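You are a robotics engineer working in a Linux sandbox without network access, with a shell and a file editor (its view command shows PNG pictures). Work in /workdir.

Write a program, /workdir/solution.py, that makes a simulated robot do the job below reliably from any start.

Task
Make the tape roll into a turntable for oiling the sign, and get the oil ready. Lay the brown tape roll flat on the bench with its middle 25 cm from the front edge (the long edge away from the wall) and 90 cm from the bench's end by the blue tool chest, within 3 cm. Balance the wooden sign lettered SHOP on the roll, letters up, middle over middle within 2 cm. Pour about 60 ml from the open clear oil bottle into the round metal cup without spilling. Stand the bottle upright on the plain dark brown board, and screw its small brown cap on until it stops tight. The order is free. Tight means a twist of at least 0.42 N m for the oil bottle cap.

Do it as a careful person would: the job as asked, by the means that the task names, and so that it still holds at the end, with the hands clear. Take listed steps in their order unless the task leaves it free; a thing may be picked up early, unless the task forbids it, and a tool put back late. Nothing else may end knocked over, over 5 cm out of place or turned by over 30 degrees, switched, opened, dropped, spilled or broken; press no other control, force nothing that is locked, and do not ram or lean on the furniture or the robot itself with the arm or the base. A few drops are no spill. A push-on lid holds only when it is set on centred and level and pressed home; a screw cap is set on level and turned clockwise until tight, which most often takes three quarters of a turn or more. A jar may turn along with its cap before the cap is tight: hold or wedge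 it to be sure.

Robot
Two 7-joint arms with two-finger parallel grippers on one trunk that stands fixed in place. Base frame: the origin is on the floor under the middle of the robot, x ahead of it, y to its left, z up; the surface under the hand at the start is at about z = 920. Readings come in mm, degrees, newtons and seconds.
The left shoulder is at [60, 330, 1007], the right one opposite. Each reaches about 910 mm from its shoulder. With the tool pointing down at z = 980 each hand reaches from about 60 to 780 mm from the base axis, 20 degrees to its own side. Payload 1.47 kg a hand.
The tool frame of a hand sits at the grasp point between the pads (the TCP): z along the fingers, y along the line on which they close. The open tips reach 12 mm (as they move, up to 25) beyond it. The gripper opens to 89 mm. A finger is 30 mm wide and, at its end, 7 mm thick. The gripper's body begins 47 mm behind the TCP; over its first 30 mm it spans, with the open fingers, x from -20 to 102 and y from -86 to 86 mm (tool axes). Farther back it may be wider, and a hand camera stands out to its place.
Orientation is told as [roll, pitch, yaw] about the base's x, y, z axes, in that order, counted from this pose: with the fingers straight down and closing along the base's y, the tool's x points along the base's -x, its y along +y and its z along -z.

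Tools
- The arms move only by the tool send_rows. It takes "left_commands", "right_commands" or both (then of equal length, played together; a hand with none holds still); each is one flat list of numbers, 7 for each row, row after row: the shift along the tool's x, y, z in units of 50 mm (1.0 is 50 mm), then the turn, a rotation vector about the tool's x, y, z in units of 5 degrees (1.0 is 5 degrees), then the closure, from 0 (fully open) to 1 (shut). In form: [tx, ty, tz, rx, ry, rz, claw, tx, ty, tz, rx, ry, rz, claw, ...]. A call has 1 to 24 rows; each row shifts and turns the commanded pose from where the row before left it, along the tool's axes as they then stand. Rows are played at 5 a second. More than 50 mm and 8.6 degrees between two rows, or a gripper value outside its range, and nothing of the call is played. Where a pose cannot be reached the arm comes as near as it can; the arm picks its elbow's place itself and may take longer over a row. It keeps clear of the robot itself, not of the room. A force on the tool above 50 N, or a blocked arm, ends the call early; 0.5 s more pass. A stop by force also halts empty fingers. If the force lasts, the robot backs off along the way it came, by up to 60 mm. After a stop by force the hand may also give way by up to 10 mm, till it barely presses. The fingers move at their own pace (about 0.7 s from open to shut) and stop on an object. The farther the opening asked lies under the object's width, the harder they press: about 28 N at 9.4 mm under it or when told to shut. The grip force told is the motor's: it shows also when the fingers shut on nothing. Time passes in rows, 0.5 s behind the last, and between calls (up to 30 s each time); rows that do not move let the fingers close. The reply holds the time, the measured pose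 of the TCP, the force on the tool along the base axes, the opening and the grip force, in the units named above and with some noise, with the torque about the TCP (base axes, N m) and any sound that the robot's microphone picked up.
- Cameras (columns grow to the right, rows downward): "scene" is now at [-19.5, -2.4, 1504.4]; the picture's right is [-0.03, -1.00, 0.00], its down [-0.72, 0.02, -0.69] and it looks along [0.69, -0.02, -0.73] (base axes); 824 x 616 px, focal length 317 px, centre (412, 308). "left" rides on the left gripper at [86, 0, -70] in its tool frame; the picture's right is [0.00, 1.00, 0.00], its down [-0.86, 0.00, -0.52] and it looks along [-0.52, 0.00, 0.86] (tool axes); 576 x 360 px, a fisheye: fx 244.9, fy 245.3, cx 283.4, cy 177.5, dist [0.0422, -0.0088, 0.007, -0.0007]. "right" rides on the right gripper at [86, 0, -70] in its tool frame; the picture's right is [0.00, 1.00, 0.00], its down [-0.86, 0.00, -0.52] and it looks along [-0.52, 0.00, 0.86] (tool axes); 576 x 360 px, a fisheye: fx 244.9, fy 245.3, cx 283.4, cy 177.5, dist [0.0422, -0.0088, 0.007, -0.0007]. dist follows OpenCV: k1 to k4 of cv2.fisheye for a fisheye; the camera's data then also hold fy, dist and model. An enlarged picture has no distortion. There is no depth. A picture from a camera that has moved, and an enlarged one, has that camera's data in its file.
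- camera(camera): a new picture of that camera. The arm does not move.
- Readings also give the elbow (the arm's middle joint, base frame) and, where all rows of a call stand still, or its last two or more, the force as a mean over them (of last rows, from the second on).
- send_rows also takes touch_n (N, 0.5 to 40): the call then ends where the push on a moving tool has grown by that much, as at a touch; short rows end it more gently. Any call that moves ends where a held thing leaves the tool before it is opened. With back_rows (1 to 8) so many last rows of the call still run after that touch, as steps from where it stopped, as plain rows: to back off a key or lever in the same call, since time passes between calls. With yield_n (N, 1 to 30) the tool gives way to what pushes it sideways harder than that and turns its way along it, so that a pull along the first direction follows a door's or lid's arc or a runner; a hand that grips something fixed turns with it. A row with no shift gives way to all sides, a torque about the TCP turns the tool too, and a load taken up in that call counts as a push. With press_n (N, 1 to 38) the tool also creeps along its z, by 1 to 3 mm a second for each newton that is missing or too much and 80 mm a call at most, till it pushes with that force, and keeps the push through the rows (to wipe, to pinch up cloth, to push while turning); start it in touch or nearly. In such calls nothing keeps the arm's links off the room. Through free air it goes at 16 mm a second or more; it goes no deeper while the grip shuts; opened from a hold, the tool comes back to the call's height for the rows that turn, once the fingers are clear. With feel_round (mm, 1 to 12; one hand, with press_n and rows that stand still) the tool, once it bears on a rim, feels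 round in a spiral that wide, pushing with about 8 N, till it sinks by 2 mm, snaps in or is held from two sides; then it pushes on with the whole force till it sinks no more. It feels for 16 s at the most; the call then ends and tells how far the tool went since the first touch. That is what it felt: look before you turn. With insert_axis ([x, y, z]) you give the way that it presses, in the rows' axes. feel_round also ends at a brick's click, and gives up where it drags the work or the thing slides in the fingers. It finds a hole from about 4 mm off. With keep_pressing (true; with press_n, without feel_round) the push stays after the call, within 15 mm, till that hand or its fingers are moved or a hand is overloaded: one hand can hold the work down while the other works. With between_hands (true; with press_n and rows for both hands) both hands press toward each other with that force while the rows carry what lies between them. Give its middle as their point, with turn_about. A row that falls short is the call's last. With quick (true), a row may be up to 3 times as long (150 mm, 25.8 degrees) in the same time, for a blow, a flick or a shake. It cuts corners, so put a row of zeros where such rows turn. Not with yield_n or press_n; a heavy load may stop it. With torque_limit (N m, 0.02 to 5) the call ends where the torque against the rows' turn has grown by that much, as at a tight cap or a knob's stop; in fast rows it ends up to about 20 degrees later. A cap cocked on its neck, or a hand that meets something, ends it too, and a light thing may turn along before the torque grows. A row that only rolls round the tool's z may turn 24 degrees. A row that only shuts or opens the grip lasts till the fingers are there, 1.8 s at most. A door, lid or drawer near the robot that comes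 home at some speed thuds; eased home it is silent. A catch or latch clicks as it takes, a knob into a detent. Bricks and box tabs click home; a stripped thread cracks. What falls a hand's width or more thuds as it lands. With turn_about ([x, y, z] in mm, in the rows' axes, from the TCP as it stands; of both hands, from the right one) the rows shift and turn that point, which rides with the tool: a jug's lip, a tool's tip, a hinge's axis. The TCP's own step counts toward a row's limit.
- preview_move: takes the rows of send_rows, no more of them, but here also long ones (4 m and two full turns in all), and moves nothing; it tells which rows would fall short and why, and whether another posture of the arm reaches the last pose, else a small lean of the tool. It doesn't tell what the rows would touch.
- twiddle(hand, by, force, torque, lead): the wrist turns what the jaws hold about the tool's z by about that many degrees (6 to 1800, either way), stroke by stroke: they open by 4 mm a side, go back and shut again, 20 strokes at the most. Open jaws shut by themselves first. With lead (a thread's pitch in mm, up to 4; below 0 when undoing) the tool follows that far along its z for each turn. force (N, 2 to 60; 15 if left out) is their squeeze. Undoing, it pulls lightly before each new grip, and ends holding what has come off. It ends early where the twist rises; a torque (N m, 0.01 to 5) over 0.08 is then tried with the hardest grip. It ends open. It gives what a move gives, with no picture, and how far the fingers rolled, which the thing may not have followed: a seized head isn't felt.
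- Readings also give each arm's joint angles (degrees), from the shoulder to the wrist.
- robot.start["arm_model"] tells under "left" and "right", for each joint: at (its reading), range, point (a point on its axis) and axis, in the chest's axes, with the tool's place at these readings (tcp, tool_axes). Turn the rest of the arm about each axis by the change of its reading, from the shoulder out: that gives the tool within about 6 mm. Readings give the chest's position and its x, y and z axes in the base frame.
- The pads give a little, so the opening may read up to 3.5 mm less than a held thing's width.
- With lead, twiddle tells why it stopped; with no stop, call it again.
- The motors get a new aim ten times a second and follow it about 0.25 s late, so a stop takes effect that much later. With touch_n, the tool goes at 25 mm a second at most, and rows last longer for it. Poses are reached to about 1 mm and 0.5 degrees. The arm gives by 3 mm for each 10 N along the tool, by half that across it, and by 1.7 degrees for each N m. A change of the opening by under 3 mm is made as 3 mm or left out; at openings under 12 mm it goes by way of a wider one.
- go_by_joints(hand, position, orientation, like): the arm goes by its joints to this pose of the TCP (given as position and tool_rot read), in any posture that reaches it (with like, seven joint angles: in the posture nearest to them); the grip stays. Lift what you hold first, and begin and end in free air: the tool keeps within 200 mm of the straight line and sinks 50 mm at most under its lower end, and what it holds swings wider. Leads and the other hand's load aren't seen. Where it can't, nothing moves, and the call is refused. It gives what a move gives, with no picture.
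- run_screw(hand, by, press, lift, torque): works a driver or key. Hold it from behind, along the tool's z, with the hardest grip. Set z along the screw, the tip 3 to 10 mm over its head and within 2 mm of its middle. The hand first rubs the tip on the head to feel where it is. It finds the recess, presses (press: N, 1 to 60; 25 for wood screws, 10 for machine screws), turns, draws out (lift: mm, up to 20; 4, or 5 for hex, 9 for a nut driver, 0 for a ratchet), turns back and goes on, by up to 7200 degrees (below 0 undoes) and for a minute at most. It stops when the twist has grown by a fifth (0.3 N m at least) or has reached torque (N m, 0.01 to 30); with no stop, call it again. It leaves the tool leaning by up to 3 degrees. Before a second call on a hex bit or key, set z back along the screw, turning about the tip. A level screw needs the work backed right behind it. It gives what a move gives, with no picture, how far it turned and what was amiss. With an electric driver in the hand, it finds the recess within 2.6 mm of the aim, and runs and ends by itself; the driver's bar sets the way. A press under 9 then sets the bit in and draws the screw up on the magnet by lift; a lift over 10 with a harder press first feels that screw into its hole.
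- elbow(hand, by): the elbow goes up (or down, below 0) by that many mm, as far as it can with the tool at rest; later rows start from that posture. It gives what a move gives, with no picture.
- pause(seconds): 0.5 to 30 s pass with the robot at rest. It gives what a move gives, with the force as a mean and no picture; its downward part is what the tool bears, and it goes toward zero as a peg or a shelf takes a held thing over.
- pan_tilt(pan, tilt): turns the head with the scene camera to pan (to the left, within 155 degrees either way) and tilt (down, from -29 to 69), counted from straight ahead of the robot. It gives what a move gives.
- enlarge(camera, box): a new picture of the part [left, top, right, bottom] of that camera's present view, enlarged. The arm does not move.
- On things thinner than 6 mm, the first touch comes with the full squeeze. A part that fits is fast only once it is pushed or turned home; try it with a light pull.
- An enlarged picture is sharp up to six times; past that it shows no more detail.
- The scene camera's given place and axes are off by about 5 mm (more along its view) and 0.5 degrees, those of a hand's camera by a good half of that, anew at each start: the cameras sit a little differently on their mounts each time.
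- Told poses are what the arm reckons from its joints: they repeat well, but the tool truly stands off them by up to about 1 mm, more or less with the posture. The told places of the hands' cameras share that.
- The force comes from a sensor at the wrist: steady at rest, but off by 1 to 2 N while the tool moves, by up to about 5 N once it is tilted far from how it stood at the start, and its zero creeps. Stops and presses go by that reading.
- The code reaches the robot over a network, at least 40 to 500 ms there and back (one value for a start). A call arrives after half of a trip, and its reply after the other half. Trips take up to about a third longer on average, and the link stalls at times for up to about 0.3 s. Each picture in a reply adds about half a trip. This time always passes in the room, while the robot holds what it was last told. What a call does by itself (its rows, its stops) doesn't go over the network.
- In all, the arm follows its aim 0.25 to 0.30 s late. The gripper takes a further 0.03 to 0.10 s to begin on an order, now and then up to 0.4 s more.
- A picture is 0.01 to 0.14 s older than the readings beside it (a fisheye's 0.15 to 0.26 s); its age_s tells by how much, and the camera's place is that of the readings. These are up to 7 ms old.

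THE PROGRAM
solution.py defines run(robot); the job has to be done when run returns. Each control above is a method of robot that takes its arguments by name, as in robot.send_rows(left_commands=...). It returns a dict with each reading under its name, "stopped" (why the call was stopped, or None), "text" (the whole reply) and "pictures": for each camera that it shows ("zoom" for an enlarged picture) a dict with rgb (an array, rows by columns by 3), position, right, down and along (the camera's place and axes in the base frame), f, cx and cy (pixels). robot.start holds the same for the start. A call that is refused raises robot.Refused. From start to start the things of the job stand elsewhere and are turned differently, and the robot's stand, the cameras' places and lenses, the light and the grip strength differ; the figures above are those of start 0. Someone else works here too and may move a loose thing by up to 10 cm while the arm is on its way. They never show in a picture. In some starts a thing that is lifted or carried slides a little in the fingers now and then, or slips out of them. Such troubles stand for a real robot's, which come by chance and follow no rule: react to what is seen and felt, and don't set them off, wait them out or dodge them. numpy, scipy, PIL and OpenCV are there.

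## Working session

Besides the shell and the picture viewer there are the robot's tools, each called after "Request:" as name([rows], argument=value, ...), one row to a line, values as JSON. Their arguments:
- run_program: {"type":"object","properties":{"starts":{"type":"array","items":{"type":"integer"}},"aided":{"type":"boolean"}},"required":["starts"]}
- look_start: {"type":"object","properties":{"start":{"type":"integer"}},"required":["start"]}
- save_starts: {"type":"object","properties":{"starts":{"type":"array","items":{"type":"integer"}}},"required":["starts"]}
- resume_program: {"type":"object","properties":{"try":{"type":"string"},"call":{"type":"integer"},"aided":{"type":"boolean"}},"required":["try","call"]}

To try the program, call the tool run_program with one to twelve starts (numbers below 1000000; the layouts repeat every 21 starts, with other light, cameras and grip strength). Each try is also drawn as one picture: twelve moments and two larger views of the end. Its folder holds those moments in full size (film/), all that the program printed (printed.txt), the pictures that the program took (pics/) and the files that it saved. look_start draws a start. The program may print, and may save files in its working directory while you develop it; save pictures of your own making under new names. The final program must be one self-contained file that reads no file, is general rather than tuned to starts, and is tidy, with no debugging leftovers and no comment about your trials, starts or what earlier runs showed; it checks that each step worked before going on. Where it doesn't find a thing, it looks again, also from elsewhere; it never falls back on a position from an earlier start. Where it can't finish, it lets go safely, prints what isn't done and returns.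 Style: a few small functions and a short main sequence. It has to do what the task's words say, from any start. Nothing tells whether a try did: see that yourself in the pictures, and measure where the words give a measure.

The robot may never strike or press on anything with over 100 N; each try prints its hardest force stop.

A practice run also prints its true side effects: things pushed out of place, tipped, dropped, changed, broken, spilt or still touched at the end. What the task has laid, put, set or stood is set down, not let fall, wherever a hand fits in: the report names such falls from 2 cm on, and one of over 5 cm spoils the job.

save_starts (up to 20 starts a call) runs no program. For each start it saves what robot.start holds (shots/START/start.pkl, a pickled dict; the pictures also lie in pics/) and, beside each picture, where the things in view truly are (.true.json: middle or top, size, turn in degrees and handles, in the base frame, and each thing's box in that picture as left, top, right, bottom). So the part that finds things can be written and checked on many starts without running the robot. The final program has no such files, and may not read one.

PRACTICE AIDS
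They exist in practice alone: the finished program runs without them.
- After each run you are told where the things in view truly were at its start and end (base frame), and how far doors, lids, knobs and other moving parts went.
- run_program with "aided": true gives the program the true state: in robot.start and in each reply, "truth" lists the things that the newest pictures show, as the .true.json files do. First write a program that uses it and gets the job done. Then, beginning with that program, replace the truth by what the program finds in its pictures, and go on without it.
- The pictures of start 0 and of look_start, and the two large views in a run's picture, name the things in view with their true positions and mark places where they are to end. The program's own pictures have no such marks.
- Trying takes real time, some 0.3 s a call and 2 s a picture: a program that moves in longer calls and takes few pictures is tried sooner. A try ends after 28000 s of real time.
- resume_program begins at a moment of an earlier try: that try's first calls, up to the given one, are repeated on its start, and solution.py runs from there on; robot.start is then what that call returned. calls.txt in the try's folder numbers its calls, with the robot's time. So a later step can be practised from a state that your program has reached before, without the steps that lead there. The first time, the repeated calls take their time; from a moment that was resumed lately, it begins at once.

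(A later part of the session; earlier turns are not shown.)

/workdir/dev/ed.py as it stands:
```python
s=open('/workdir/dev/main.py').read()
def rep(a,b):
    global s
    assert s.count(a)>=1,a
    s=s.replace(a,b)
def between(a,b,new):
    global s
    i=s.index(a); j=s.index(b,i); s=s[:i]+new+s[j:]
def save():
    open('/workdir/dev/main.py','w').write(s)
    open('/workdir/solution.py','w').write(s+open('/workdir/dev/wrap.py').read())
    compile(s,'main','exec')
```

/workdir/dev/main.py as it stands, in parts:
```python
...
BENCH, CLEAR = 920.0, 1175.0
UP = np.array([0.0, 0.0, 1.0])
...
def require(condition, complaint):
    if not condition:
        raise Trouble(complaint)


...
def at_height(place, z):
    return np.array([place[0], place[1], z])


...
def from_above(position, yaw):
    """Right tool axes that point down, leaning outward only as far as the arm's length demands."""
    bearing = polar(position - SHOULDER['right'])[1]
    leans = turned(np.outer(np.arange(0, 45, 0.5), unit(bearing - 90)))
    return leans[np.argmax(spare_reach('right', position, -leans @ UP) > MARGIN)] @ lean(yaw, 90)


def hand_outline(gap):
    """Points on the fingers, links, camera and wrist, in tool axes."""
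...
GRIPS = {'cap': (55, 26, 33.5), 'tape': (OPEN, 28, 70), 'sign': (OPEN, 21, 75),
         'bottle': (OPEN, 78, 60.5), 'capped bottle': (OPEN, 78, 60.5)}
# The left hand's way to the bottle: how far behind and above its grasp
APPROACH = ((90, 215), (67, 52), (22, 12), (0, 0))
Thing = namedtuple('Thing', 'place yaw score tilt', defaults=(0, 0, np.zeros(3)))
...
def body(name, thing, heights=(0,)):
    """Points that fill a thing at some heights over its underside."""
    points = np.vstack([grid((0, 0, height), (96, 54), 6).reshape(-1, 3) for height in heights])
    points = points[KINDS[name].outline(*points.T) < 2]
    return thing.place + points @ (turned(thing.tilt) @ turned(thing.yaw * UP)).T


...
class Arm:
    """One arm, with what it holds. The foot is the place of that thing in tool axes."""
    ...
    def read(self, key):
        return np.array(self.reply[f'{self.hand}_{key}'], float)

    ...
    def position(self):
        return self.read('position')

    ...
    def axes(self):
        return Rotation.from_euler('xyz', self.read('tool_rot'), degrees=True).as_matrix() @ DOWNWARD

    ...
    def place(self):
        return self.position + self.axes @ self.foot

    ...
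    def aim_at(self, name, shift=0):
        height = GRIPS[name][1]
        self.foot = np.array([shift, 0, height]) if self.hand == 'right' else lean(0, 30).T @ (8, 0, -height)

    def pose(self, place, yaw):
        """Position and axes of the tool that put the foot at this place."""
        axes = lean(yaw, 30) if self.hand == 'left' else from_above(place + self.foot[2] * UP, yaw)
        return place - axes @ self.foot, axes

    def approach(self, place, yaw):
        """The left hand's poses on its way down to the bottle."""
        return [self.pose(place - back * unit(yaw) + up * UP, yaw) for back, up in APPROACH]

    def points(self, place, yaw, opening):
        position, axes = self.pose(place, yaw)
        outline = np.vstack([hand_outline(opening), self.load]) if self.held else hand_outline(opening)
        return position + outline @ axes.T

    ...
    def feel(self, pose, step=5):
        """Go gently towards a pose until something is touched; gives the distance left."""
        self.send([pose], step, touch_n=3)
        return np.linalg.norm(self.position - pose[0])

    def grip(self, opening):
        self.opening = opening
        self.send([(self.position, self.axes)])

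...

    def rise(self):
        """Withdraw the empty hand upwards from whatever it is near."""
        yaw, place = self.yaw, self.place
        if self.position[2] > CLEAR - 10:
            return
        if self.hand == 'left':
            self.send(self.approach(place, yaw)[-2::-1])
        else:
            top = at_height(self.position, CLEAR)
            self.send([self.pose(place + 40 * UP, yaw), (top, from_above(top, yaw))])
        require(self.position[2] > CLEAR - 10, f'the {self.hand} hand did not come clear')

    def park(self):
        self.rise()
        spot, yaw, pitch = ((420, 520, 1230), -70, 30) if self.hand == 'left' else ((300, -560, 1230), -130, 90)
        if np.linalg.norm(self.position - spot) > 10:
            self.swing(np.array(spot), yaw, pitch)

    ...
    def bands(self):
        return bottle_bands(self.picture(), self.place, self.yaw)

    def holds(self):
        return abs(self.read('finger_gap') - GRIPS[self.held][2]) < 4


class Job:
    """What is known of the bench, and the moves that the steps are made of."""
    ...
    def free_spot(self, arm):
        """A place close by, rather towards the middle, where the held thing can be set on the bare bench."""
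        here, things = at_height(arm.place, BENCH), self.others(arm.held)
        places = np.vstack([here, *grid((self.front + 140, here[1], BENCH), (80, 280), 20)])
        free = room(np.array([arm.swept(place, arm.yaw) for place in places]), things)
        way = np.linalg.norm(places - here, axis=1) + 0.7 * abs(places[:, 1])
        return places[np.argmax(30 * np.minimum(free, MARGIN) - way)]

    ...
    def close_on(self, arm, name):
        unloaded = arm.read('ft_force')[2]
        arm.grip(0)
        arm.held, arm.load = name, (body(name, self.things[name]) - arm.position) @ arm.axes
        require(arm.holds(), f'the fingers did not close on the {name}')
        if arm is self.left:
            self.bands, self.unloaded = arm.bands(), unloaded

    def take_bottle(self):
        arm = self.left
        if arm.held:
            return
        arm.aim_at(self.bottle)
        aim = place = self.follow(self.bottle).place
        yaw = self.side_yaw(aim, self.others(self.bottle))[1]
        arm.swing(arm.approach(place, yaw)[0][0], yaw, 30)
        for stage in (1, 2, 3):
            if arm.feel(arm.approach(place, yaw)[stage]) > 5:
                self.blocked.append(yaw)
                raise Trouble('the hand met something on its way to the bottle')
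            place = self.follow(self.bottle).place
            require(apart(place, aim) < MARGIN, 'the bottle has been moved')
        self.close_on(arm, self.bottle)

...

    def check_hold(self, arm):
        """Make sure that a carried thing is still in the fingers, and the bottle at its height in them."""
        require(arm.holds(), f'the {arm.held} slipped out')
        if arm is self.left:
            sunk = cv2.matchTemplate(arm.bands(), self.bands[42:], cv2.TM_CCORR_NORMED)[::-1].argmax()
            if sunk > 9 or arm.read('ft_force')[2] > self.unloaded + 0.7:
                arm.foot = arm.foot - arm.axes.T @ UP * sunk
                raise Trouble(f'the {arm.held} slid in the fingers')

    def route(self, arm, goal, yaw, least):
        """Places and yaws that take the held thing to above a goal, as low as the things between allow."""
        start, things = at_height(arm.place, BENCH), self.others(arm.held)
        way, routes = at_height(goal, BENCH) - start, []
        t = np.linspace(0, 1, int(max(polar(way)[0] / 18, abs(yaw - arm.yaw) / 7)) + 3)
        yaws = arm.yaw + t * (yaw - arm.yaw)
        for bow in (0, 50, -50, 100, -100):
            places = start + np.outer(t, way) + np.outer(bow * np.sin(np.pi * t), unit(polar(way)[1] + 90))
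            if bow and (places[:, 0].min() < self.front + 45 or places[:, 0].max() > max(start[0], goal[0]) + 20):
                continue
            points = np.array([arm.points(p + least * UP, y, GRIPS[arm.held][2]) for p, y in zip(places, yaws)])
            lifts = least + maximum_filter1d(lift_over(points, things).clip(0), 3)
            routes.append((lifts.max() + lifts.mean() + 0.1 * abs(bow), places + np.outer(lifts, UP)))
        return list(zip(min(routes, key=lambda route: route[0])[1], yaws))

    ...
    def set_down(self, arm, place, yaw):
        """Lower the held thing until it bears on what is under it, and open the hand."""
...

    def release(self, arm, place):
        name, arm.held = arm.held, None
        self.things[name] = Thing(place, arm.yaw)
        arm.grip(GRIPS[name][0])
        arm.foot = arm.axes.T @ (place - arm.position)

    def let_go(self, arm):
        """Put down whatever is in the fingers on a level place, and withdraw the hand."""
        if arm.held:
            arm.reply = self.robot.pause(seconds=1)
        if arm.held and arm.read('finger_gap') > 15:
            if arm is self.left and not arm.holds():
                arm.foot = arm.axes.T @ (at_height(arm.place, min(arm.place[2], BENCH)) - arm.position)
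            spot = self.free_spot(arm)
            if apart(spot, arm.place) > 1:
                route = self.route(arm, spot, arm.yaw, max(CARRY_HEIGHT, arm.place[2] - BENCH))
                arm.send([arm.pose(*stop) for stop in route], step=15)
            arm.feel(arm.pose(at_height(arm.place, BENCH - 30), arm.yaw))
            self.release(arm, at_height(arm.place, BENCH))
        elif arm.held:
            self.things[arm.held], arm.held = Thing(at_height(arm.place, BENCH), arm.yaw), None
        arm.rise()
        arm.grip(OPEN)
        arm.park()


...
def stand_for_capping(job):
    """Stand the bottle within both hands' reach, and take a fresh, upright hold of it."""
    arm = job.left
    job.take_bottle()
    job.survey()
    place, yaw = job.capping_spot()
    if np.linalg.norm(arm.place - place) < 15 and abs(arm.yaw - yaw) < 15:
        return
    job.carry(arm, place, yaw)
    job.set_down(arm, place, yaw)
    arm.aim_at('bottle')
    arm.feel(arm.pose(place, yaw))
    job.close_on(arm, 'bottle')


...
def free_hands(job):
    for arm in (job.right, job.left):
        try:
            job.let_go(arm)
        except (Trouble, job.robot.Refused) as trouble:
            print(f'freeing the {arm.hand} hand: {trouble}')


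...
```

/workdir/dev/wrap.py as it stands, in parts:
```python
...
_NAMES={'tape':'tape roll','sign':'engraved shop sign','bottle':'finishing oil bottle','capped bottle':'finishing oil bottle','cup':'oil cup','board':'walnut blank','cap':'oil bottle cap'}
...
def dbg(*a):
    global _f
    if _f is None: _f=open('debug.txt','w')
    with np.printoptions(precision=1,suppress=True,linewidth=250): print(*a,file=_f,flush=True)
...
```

View /tmp/m.png

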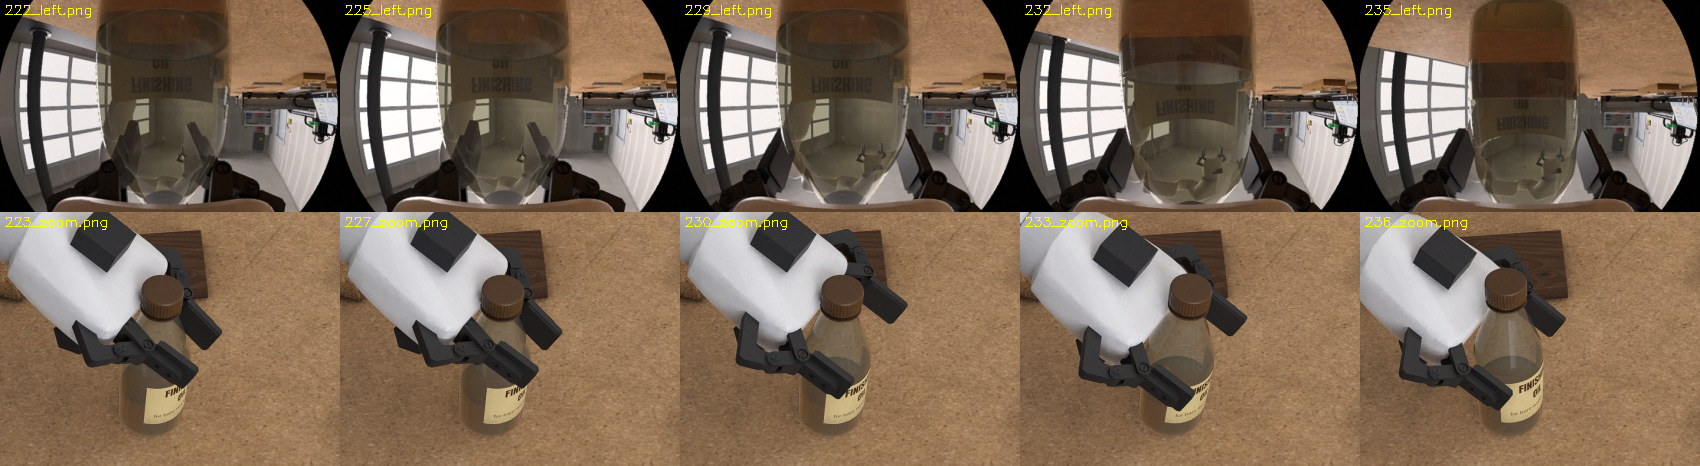

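```bash
cd /workdir/dev; cat inject.py; cat exp_slide.py | head -50; for r in 043_start106 041_start88 041_start91 041_start94; do echo $r; grep -n pause ../runs/$r/calls.txt | tr '\n' ' '; echo; done
```

```text
# ---- fault injection: sign let fall half over the roll; oil steps skipped
def _skip(job): pass

_carry=Job.carry; _done=[]
def carry(self,arm,goal,yaw,least=CARRY_HEIGHT):
    if arm.held=='sign' and not _done:
        _done.append(1)
        t=LOG.robot.start['truth']; k=[x for x in t if x['name']=='tape roll'][0]['centre']
        off={371:(50,0),380:(0,70),517:(-50,0),439:(0,-70),363:(42,60),489:(-42,-60),482:(0,105),320:(60,30),401:(-60,20),403:(20,-90),353:(-20,55),421:(-40,0),506:(45,0),457:(48,-20),451:(44,10),375:(30,-70)}.get(int(k[0]),(45,45))
        dbg('# inject',off)
        _carry(self,arm,goal+(*off,0),yaw,least); arm.grip(OPEN); arm.move(arm.pose(arm.place+30*UP,arm.yaw)); arm.grip(0); raise Trouble('injected drop')
    _carry(self,arm,goal,yaw,least)
Job.carry=carry

# ---- fault injection: the cap seems to stop early, once
_tw=Log.__getattr__; _tdone=[]
def _ga(s,name):
    f=_tw(s,name)
    if name!='twiddle' or _tdone: return f
    def g(**kw):
        _tdone.append(1); r=f(**kw); r=dict(r); r['text']=re.sub(r'rolled: *\S+','rolled: 60',r['text']); return r
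    return g
Log.__getattr__=_ga

def run(robot):
    import pickle
    job = Job(robot)
    robot.pan_tilt(pan=0, tilt=48)
    job.wide = robot.camera(camera='scene')['pictures']['scene']
    attempt(job, measure_bench); attempt(job, find_things)
    arm, data = job.left, []
    for i in range(3):
        try:
            job.take_bottle(); break
        except Trouble as t:
            free_hands(job); job.search()
    place, yaw = arm.place, arm.yaw
    def shot(tag, sunk):
        data.append(dict(tag=tag, sunk=sunk, place=arm.place, yaw=arm.yaw, pos=arm.position, axes=arm.axes, force=arm.read('ft_force'), gap=arm.read('finger_gap'),
                         left=arm.picture(), head=job.zoom(arm.place + 100 * UP, 140), truth=[t for t in robot.pause(seconds=0.5)['truth'] if 'bottle' in t['name']]))
    shot('ref', 0)
    cup = job.things['cup'].place
    for sunk in (0, 10, 20, 32):
        if sunk:
            arm.grip(OPEN); arm.move(arm.pose(place + sunk * UP, yaw)); arm.grip(0)
        arm.move(arm.pose(place + 34 * UP, yaw)); shot('up', sunk)
        arm.move(arm.pose(place + (40 + sunk) * UP, yaw + 12)); shot('turned', sunk)
        arm.move(arm.pose(place + (40 + sunk) * UP, yaw))
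        arm.feel(arm.pose(place + (sunk - 5) * UP, yaw))
    arm.grip(OPEN)
    pickle.dump(data, open('data.pkl', 'wb'))
043_start106
134:134 184.1 s pause 212:212 326.0 s pause 275:275 430.9 s pause 
041_start88
120:120 151.3 s pause 190:190 273.6 s pause 229:229 350.1 s pause 
041_start91
122:122 173.7 s pause 137:137 192.3 s pause 248:248 407.7 s pause 
041_start94
114:114 161.8 s pause 180:180 284.6 s pause 245:245 403.0 s pause 
```

```bash
cd /workdir/dev; python - <<'E'
from ed import *
rep("""    def release(self, arm, place):
        name, arm.held = arm.held, None
        self.things[name] = Thing(place, arm.yaw)
        arm.grip(GRIPS[name][0])
""",'''    def release(self, arm, place):
        """Open the hand. The left one then sinks to its usual hold, so as not to catch under the bottle's collar."""
        name, arm.held = arm.held, None
        self.things[name] = Thing(place, arm.yaw)
        arm.grip(GRIPS[name][0])
        if arm is self.left:
            arm.aim_at(name)
            arm.feel(arm.pose(place, arm.yaw))
''')
rep("""    job.set_down(arm, place, yaw)
    arm.aim_at('bottle')
    arm.feel(arm.pose(place, yaw))
    job.close_on(arm, 'bottle')
""","""    job.set_down(arm, place, yaw)
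    job.close_on(arm, 'bottle')
""")
save()
E
cat > probe_slide.py <<'E'

def _run(robot):
    global JOB
    job=JOB=Job(robot); arm=job.left
    dbg(robot.start['text'][:230])
    job.wide=robot.camera(camera='scene')['pictures']['scene']; robot.camera(camera='left')
    T=LOG.truth
    for n in ('cup','board','tape','sign'):
        t=T.get(_NAMES[n])
        if t: job.things[n]=Thing(at_height(t['centre'],BENCH),t['yaw'])
    job.front=T['bench wing top']['top'][0]-485; job.bottle=arm.held='capped bottle'
    arm.aim_at('bottle'); arm.opening=0
    job.things[job.bottle]=Thing(arm.place); arm.load=(body(job.bottle,Thing(arm.place))-arm.position)@arm.axes
    dbg([(k,v['centre'],v['tilt']) for k,v in T.items() if 'bottle' in k], arm.place)
    arm.foot = arm.foot - arm.axes.T @ UP * (arm.place[2]-(T['finishing oil bottle']['centre'][2]-84))
    _s=Arm.send
    def send(self,*a,**k):
        r=_s(self,*a,**k)
        if self is arm: robot.enlarge(camera='scene',box=[250,200,500,390])
        return r
    Arm.send=send
    free_hands(job)
E
cat main.py wrap.py probe_slide.py > ../solution.py
```

```text
(no output)
```

Request:
resume_program(try="043_start108", call=192, aided=true)

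```text
start 108: the program ran to its end; ended at 326 s after 15 calls; force stops 0; side effects: oil bottle/cap is still touched; picture: runs/046_start108/film.png
truly, at the start (base frame, mm): tape roll middle [439.0, -153.0, 937.0], turned 90.0 degrees; bench wing top top [820.0, 130.0, 920.0], turned -90.0 degrees; engraved shop sign middle [735.0, -363.0, 929.0], turned -90.0 degrees; finishing oil bottle middle [455.0, 38.0, 1004.0], turned -30.0 degrees; oil cup middle [527.0, 365.0, 950.0], turned 7.0 degrees; walnut blank middle [670.0, 115.0, 929.0], turned -84.0 degrees; oil bottle cap middle [450.0, -60.0, 928.0], turned -90.0 degrees
truly, at the end (base frame, mm): tape roll middle [439.0, -153.0, 937.0], turned 90.0 degrees; bench wing top top [820.0, 130.0, 920.0], turned -90.0 degrees; engraved shop sign middle [735.0, -363.0, 929.0], turned -90.0 degrees; finishing oil bottle middle [414.0, 547.0, 1197.0], turned 13.0 degrees; oil cup middle [527.0, 365.0, 950.0], turned 7.0 degrees; walnut blank middle [670.0, 115.0, 929.0], turned -84.0 degrees; oil bottle cap middle [415.0, 535.0, 1276.0], turned -113.0 degrees; rubber stamp middle [650.0, 475.0, 959.0], turned -78.0 degrees; job card middle [660.0, 620.0, 920.0], turned -97.0 degrees; sponge middle [675.0, 365.0, 936.0]
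```

```bash
cd /workdir/runs/046_start108; cut -c1-200 debug.txt | tail -28
```

```text
time: 310.6
left_position: [443.5, 47.5, 1038.8]
left_tool_rot: [0.0, -60.3, -115.6]
left_ft_force: [-4.3, -2.2, 3.1]
left_mean force: [-4.36, -2.05, 3.07]
left_torque: [0.07, -0.28, 0.38]
left_finger_gap: 46.4
left_grip_force: 25
[('finishing oil bottle', [457.0, 75.0, 1007.0], 10), ('oil bottle cap', [451.0, 62.0, 1085.0], 10)] [439.9  39.9 960.8]
    3 send r 312.1 [300.3 -559.8 1230.5] [0.1 0.0 -130.1] [0.3 0.1 0.3] 88.8 [-42 -19  -1  92   0 107 -93] e 1301 
    5 send l 315.0 [443.7 47.6 1038.8] [0.0 -60.3 -115.5] [-3.9 -1.6 1.1] 46.4 [ -7   6  19 114  56  86  59] e 1294 ["stopped in row 2 (left hand): the force on the tool changed by as much as was aske
    7 send l 316.6 [443.8 47.8 1038.8] [0.0 -60.3 -115.5] [-3.9 -0.9 0.4] 88.4 [ -7   6  19 114  56  86  59] e 1294 
      T finishing oil bottle [458.0, 71.0, 1007.0] -29.0 12
      T oil bottle cap [453.0, 55.0, 1084.0] -156.0 12
    9 send l 318.7 [443.4 48.2 1022.7] [0.2 -60.2 -115.7] [-3.9 -0.7 0.3] 88.4 [ -7   6  19 115  56  84  57] e 1292 ["stopped in row 6 (left hand): the force on the tool changed by as much as was aske
      T finishing oil bottle [495.0, 154.0, 1205.0] -30.0 9
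      T oil bottle cap [490.0, 142.0, 1283.0] -156.0 9
    11 send l 321.7 [481.9 128.1 1237.8] [-0.2 -59.7 -115.3] [-3.7 -1.1 -1.5] 88.4 [-13  10  14  78  55 113  78] e 1286 
      T finishing oil bottle [492.0, 149.0, 1205.0] -30.0 5
      T oil bottle cap [490.0, 142.0, 1285.0] -156.0 5
      T finishing oil bottle [496.0, 156.0, 1205.0] -30.0 11
      T oil bottle cap [490.0, 142.0, 1283.0] -156.0 11
    13 send l 322.9 [481.5 127.7 1237.8] [-0.2 -59.8 -115.4] [-4.2 -1.1 -1.2] 88.4 [-13  10  14  78  55 113  78] e 1285 
      T finishing oil bottle [416.0, 545.0, 1198.0] 13.0 7
      T oil bottle cap [414.0, 535.0, 1276.0] -113.0 7
    15 go_b l 325.6 [420.0 519.3 1230.0] [0.4 -60.1 -70.1] [-2.7 -0.1 -1.6] 88.4 [-90   6  35  85  52 120  71] e 1295 
```

```bash
cd /workdir/dev; cp main_041.py main.py; python - <<'E'
from ed import *
rep("APPROACH = ((90, 215), (67, 52), (22, 12), (0, 0))","APPROACH = ((90, 215), (67, 52), (45, 30), (0, 0))")
rep("""        outline = np.vstack([hand_outline(opening), self.load]) if self.held else hand_outline(opening)
""","""        outline = np.vstack([hand_outline(opening), self.foot + self.load]) if self.held else hand_outline(opening)
""")
between("    def rise(self):","    def park(self):",'''    def rise(self):
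        """Withdraw the empty hand. The left keeps low at first, or it may catch under a slid bottle's collar."""
        yaw, place = self.yaw, self.place
        if self.position[2] > CLEAR - 10:
            return
        if self.hand == 'left':
            self.aim_at('bottle')
            high, middle, low, _ = self.approach(place, yaw)
            self.feel(low)
            self.send([middle, high])
        else:
            top = at_height(self.position, CLEAR)
            self.send([self.pose(place + 40 * UP, yaw), (top, from_above(top, yaw))])
        require(self.position[2] > CLEAR - 10, f'the {self.hand} hand did not come clear')

''')
between("        arm.held, arm.load = name, (body","    def take_bottle(self):",'''        arm.held, arm.load = name, (body(name, self.things[name]) - arm.place) @ arm.axes
        if arm is self.left:
            self.bands, self.unloaded = arm.bands(), unloaded
        require(arm.holds(), f'the fingers did not close on the {name}')

''')
between("    def check_hold(self, arm):","    def route(self",'''    def sunk(self):
        """How far the bottle has slid down in the fingers."""
        return cv2.matchTemplate(self.left.bands(), self.bands[42:], cv2.TM_CCORR_NORMED)[::-1].argmax()

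    def check_hold(self, arm):
        """Make sure that a carried thing is still in the fingers, and the bottle at its height in them."""
        require(arm.holds(), f'the {arm.held} slipped out')
        if arm is self.left:
            weight = self.unloaded - arm.read('ft_force')[2]
            require(self.sunk() < 10 and weight > -0.7, f'the {arm.held} slid in the fingers')

''')
rep("""            if arm is self.left and not arm.holds():
                arm.foot = arm.axes.T @ (at_height(arm.place, min(arm.place[2], BENCH)) - arm.position)
            spot = self.free_spot(arm)
""","""            spot = self.free_spot(arm)
            if arm is self.left:
                arm.foot = arm.foot - arm.axes.T @ UP * (self.sunk() if arm.holds() else max(arm.place[2] - BENCH, 0))
""")
save()
E
python - <<'E'
s=open('/workdir/dev/probe_slide.py').read()
s=s.replace("arm.load=(body(job.bottle,Thing(arm.place))-arm.position)@arm.axes","arm.load=(body(job.bottle,Thing(arm.place))-arm.place)@arm.axes")
s=s.replace("    arm.foot = arm.foot - arm.axes.T @ UP * (arm.place[2]-(T['finishing oil bottle']['centre'][2]-84))\n","    job.sunk=lambda: arm.place[2]-(T['finishing oil bottle']['centre'][2]-84)\n")
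open('/workdir/dev/probe_slide.py','w').write(s)
E
cat main.py wrap.py probe_slide.py > ../solution.py
```

```text
(no output)
```

Request:
resume_program(try="043_start108", call=192, aided=true)

```text
start 108: the program ran to its end; ended at 326 s after 15 calls; force stops 0; side effects: none; picture: runs/047_start108/film.png
truly, at the start (base frame, mm): tape roll middle [439.0, -153.0, 937.0], turned 90.0 degrees; bench wing top top [820.0, 130.0, 920.0], turned -90.0 degrees; engraved shop sign middle [735.0, -363.0, 929.0], turned -90.0 degrees; finishing oil bottle middle [455.0, 38.0, 1004.0], turned -30.0 degrees; oil cup middle [527.0, 365.0, 950.0], turned 7.0 degrees; walnut blank middle [670.0, 115.0, 929.0], turned -84.0 degrees; oil bottle cap middle [450.0, -60.0, 928.0], turned -90.0 degrees
truly, at the end (base frame, mm): tape roll middle [439.0, -153.0, 937.0], turned 90.0 degrees; bench wing top top [820.0, 130.0, 920.0], turned -90.0 degrees; engraved shop sign middle [735.0, -363.0, 929.0], turned -90.0 degrees; finishing oil bottle middle [464.0, 88.0, 1004.0], turned -29.0 degrees; oil cup middle [527.0, 365.0, 950.0], turned 7.0 degrees; walnut blank middle [670.0, 115.0, 929.0], turned -84.0 degrees; rubber stamp middle [650.0, 475.0, 959.0], turned -78.0 degrees; job card middle [660.0, 620.0, 920.0], turned -97.0 degrees; sponge middle [675.0, 365.0, 936.0]
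```

```bash
cd /workdir/runs/047_start108; cut -c1-150 debug.txt | tail -22
```

```text
time: 310.6
left_position: [443.5, 47.5, 1038.8]
left_tool_rot: [0.0, -60.3, -115.6]
left_ft_force: [-4.3, -2.2, 3.1]
left_mean force: [-4.36, -2.05, 3.07]
left_torque: [0.07, -0.28, 0.38]
left_finger_gap: 46.4
left_grip_force: 25
[('finishing oil bottle', [457.0, 75.0, 1007.0], 10), ('oil bottle cap', [451.0, 62.0, 1085.0], 10)] [439.9  39.9 960.8]
    3 send r 312.1 [300.3 -559.8 1230.5] [0.1 0.0 -130.1] [0.3 0.1 0.3] 88.8 [-42 -19  -1  92   0 107 -93] e 1301 
    5 send l 315.0 [443.7 47.5 1038.8] [-0.1 -60.2 -115.5] [-4.1 -1.3 1.0] 46.4 [ -7   6  19 114  56  86  59] e 1294 ["stopped in row 2 (left hand): t
    7 send l 316.6 [443.8 47.7 1038.8] [-0.1 -60.2 -115.5] [-3.9 -0.9 0.3] 88.4 [ -7   6  19 114  56  86  59] e 1294 
      T finishing oil bottle [464.0, 88.0, 1004.0] -29.0 0
      T oil bottle cap [464.0, 88.0, 1083.0] -155.0 0
    9 send l 319.6 [463.0 88.3 1027.9] [0.4 -59.6 -115.9] [-3.9 -1.0 0.4] 88.4 [-10   8  16 111  53  89  56] e 1289 
    11 send l 322.2 [483.3 129.1 1212.6] [-0.6 -60.2 -114.9] [-3.8 -1.0 -0.3] 88.4 [-14  10  14  82  55 111  75] e 1287 
    13 send l 323.4 [483.2 128.9 1212.2] [-0.6 -60.3 -114.9] [-3.7 -0.8 -0.3] 88.4 [-14  10  14  83  55 111  75] e 1287 
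    15 go_b l 326.1 [419.9 520.5 1230.2] [0.2 -60.1 -70.2] [-2.5 0.3 0.4] 88.4 [-90   6  36  85  52 120  71] e 1294 
```

```bash
cd /workdir; cp dev/main.py solution.py; wc solution.py; awk 'length>120' solution.py | wc -l; diff dev/main_041.py dev/main.py
```

```text
 1059  6214 49815 solution.py
0
139c139
< APPROACH = ((90, 215), (67, 52), (22, 12), (0, 0))
---
> APPROACH = ((90, 215), (67, 52), (45, 30), (0, 0))
413c413
<         outline = np.vstack([hand_outline(opening), self.load]) if self.held else hand_outline(opening)
---
>         outline = np.vstack([hand_outline(opening), self.foot + self.load]) if self.held else hand_outline(opening)
473c473
<         """Withdraw the empty hand upwards from whatever it is near."""
---
>         """Withdraw the empty hand. The left keeps low at first, or it may catch under a slid bottle's collar."""
478c478,481
<             self.send(self.approach(place, yaw)[-2::-1])
---
>             self.aim_at('bottle')
>             high, middle, low, _ = self.approach(place, yaw)
>             self.feel(low)
>             self.send([middle, high])
679,680c682
<         arm.held, arm.load = name, (body(name, self.things[name]) - arm.position) @ arm.axes
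<         require(arm.holds(), f'the fingers did not close on the {name}')
---
>         arm.held, arm.load = name, (body(name, self.things[name]) - arm.place) @ arm.axes
682a685
>         require(arm.holds(), f'the fingers did not close on the {name}')
717a721,724
>     def sunk(self):
>         """How far the bottle has slid down in the fingers."""
>         return cv2.matchTemplate(self.left.bands(), self.bands[42:], cv2.TM_CCORR_NORMED)[::-1].argmax()
> 
722,725c729,730
<             sunk = cv2.matchTemplate(arm.bands(), self.bands[42:], cv2.TM_CCORR_NORMED)[::-1].argmax()
<             if sunk > 9 or arm.read('ft_force')[2] > self.unloaded + 0.7:
<                 arm.foot = arm.foot - arm.axes.T @ UP * sunk
<                 raise Trouble(f'the {arm.held} slid in the fingers')
---
>             weight = self.unloaded - arm.read('ft_force')[2]
>             require(self.sunk() < 10 and weight > -0.7, f'the {arm.held} slid in the fingers')
769,770d773
<             if arm is self.left and not arm.holds():
<                 arm.foot = arm.axes.T @ (at_height(arm.place, min(arm.place[2], BENCH)) - arm.position)
771a775,776
>             if arm is self.left:
>                 arm.foot = arm.foot - arm.axes.T @ UP * (self.sunk() if arm.holds() else max(arm.place[2] - BENCH, 0))
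```

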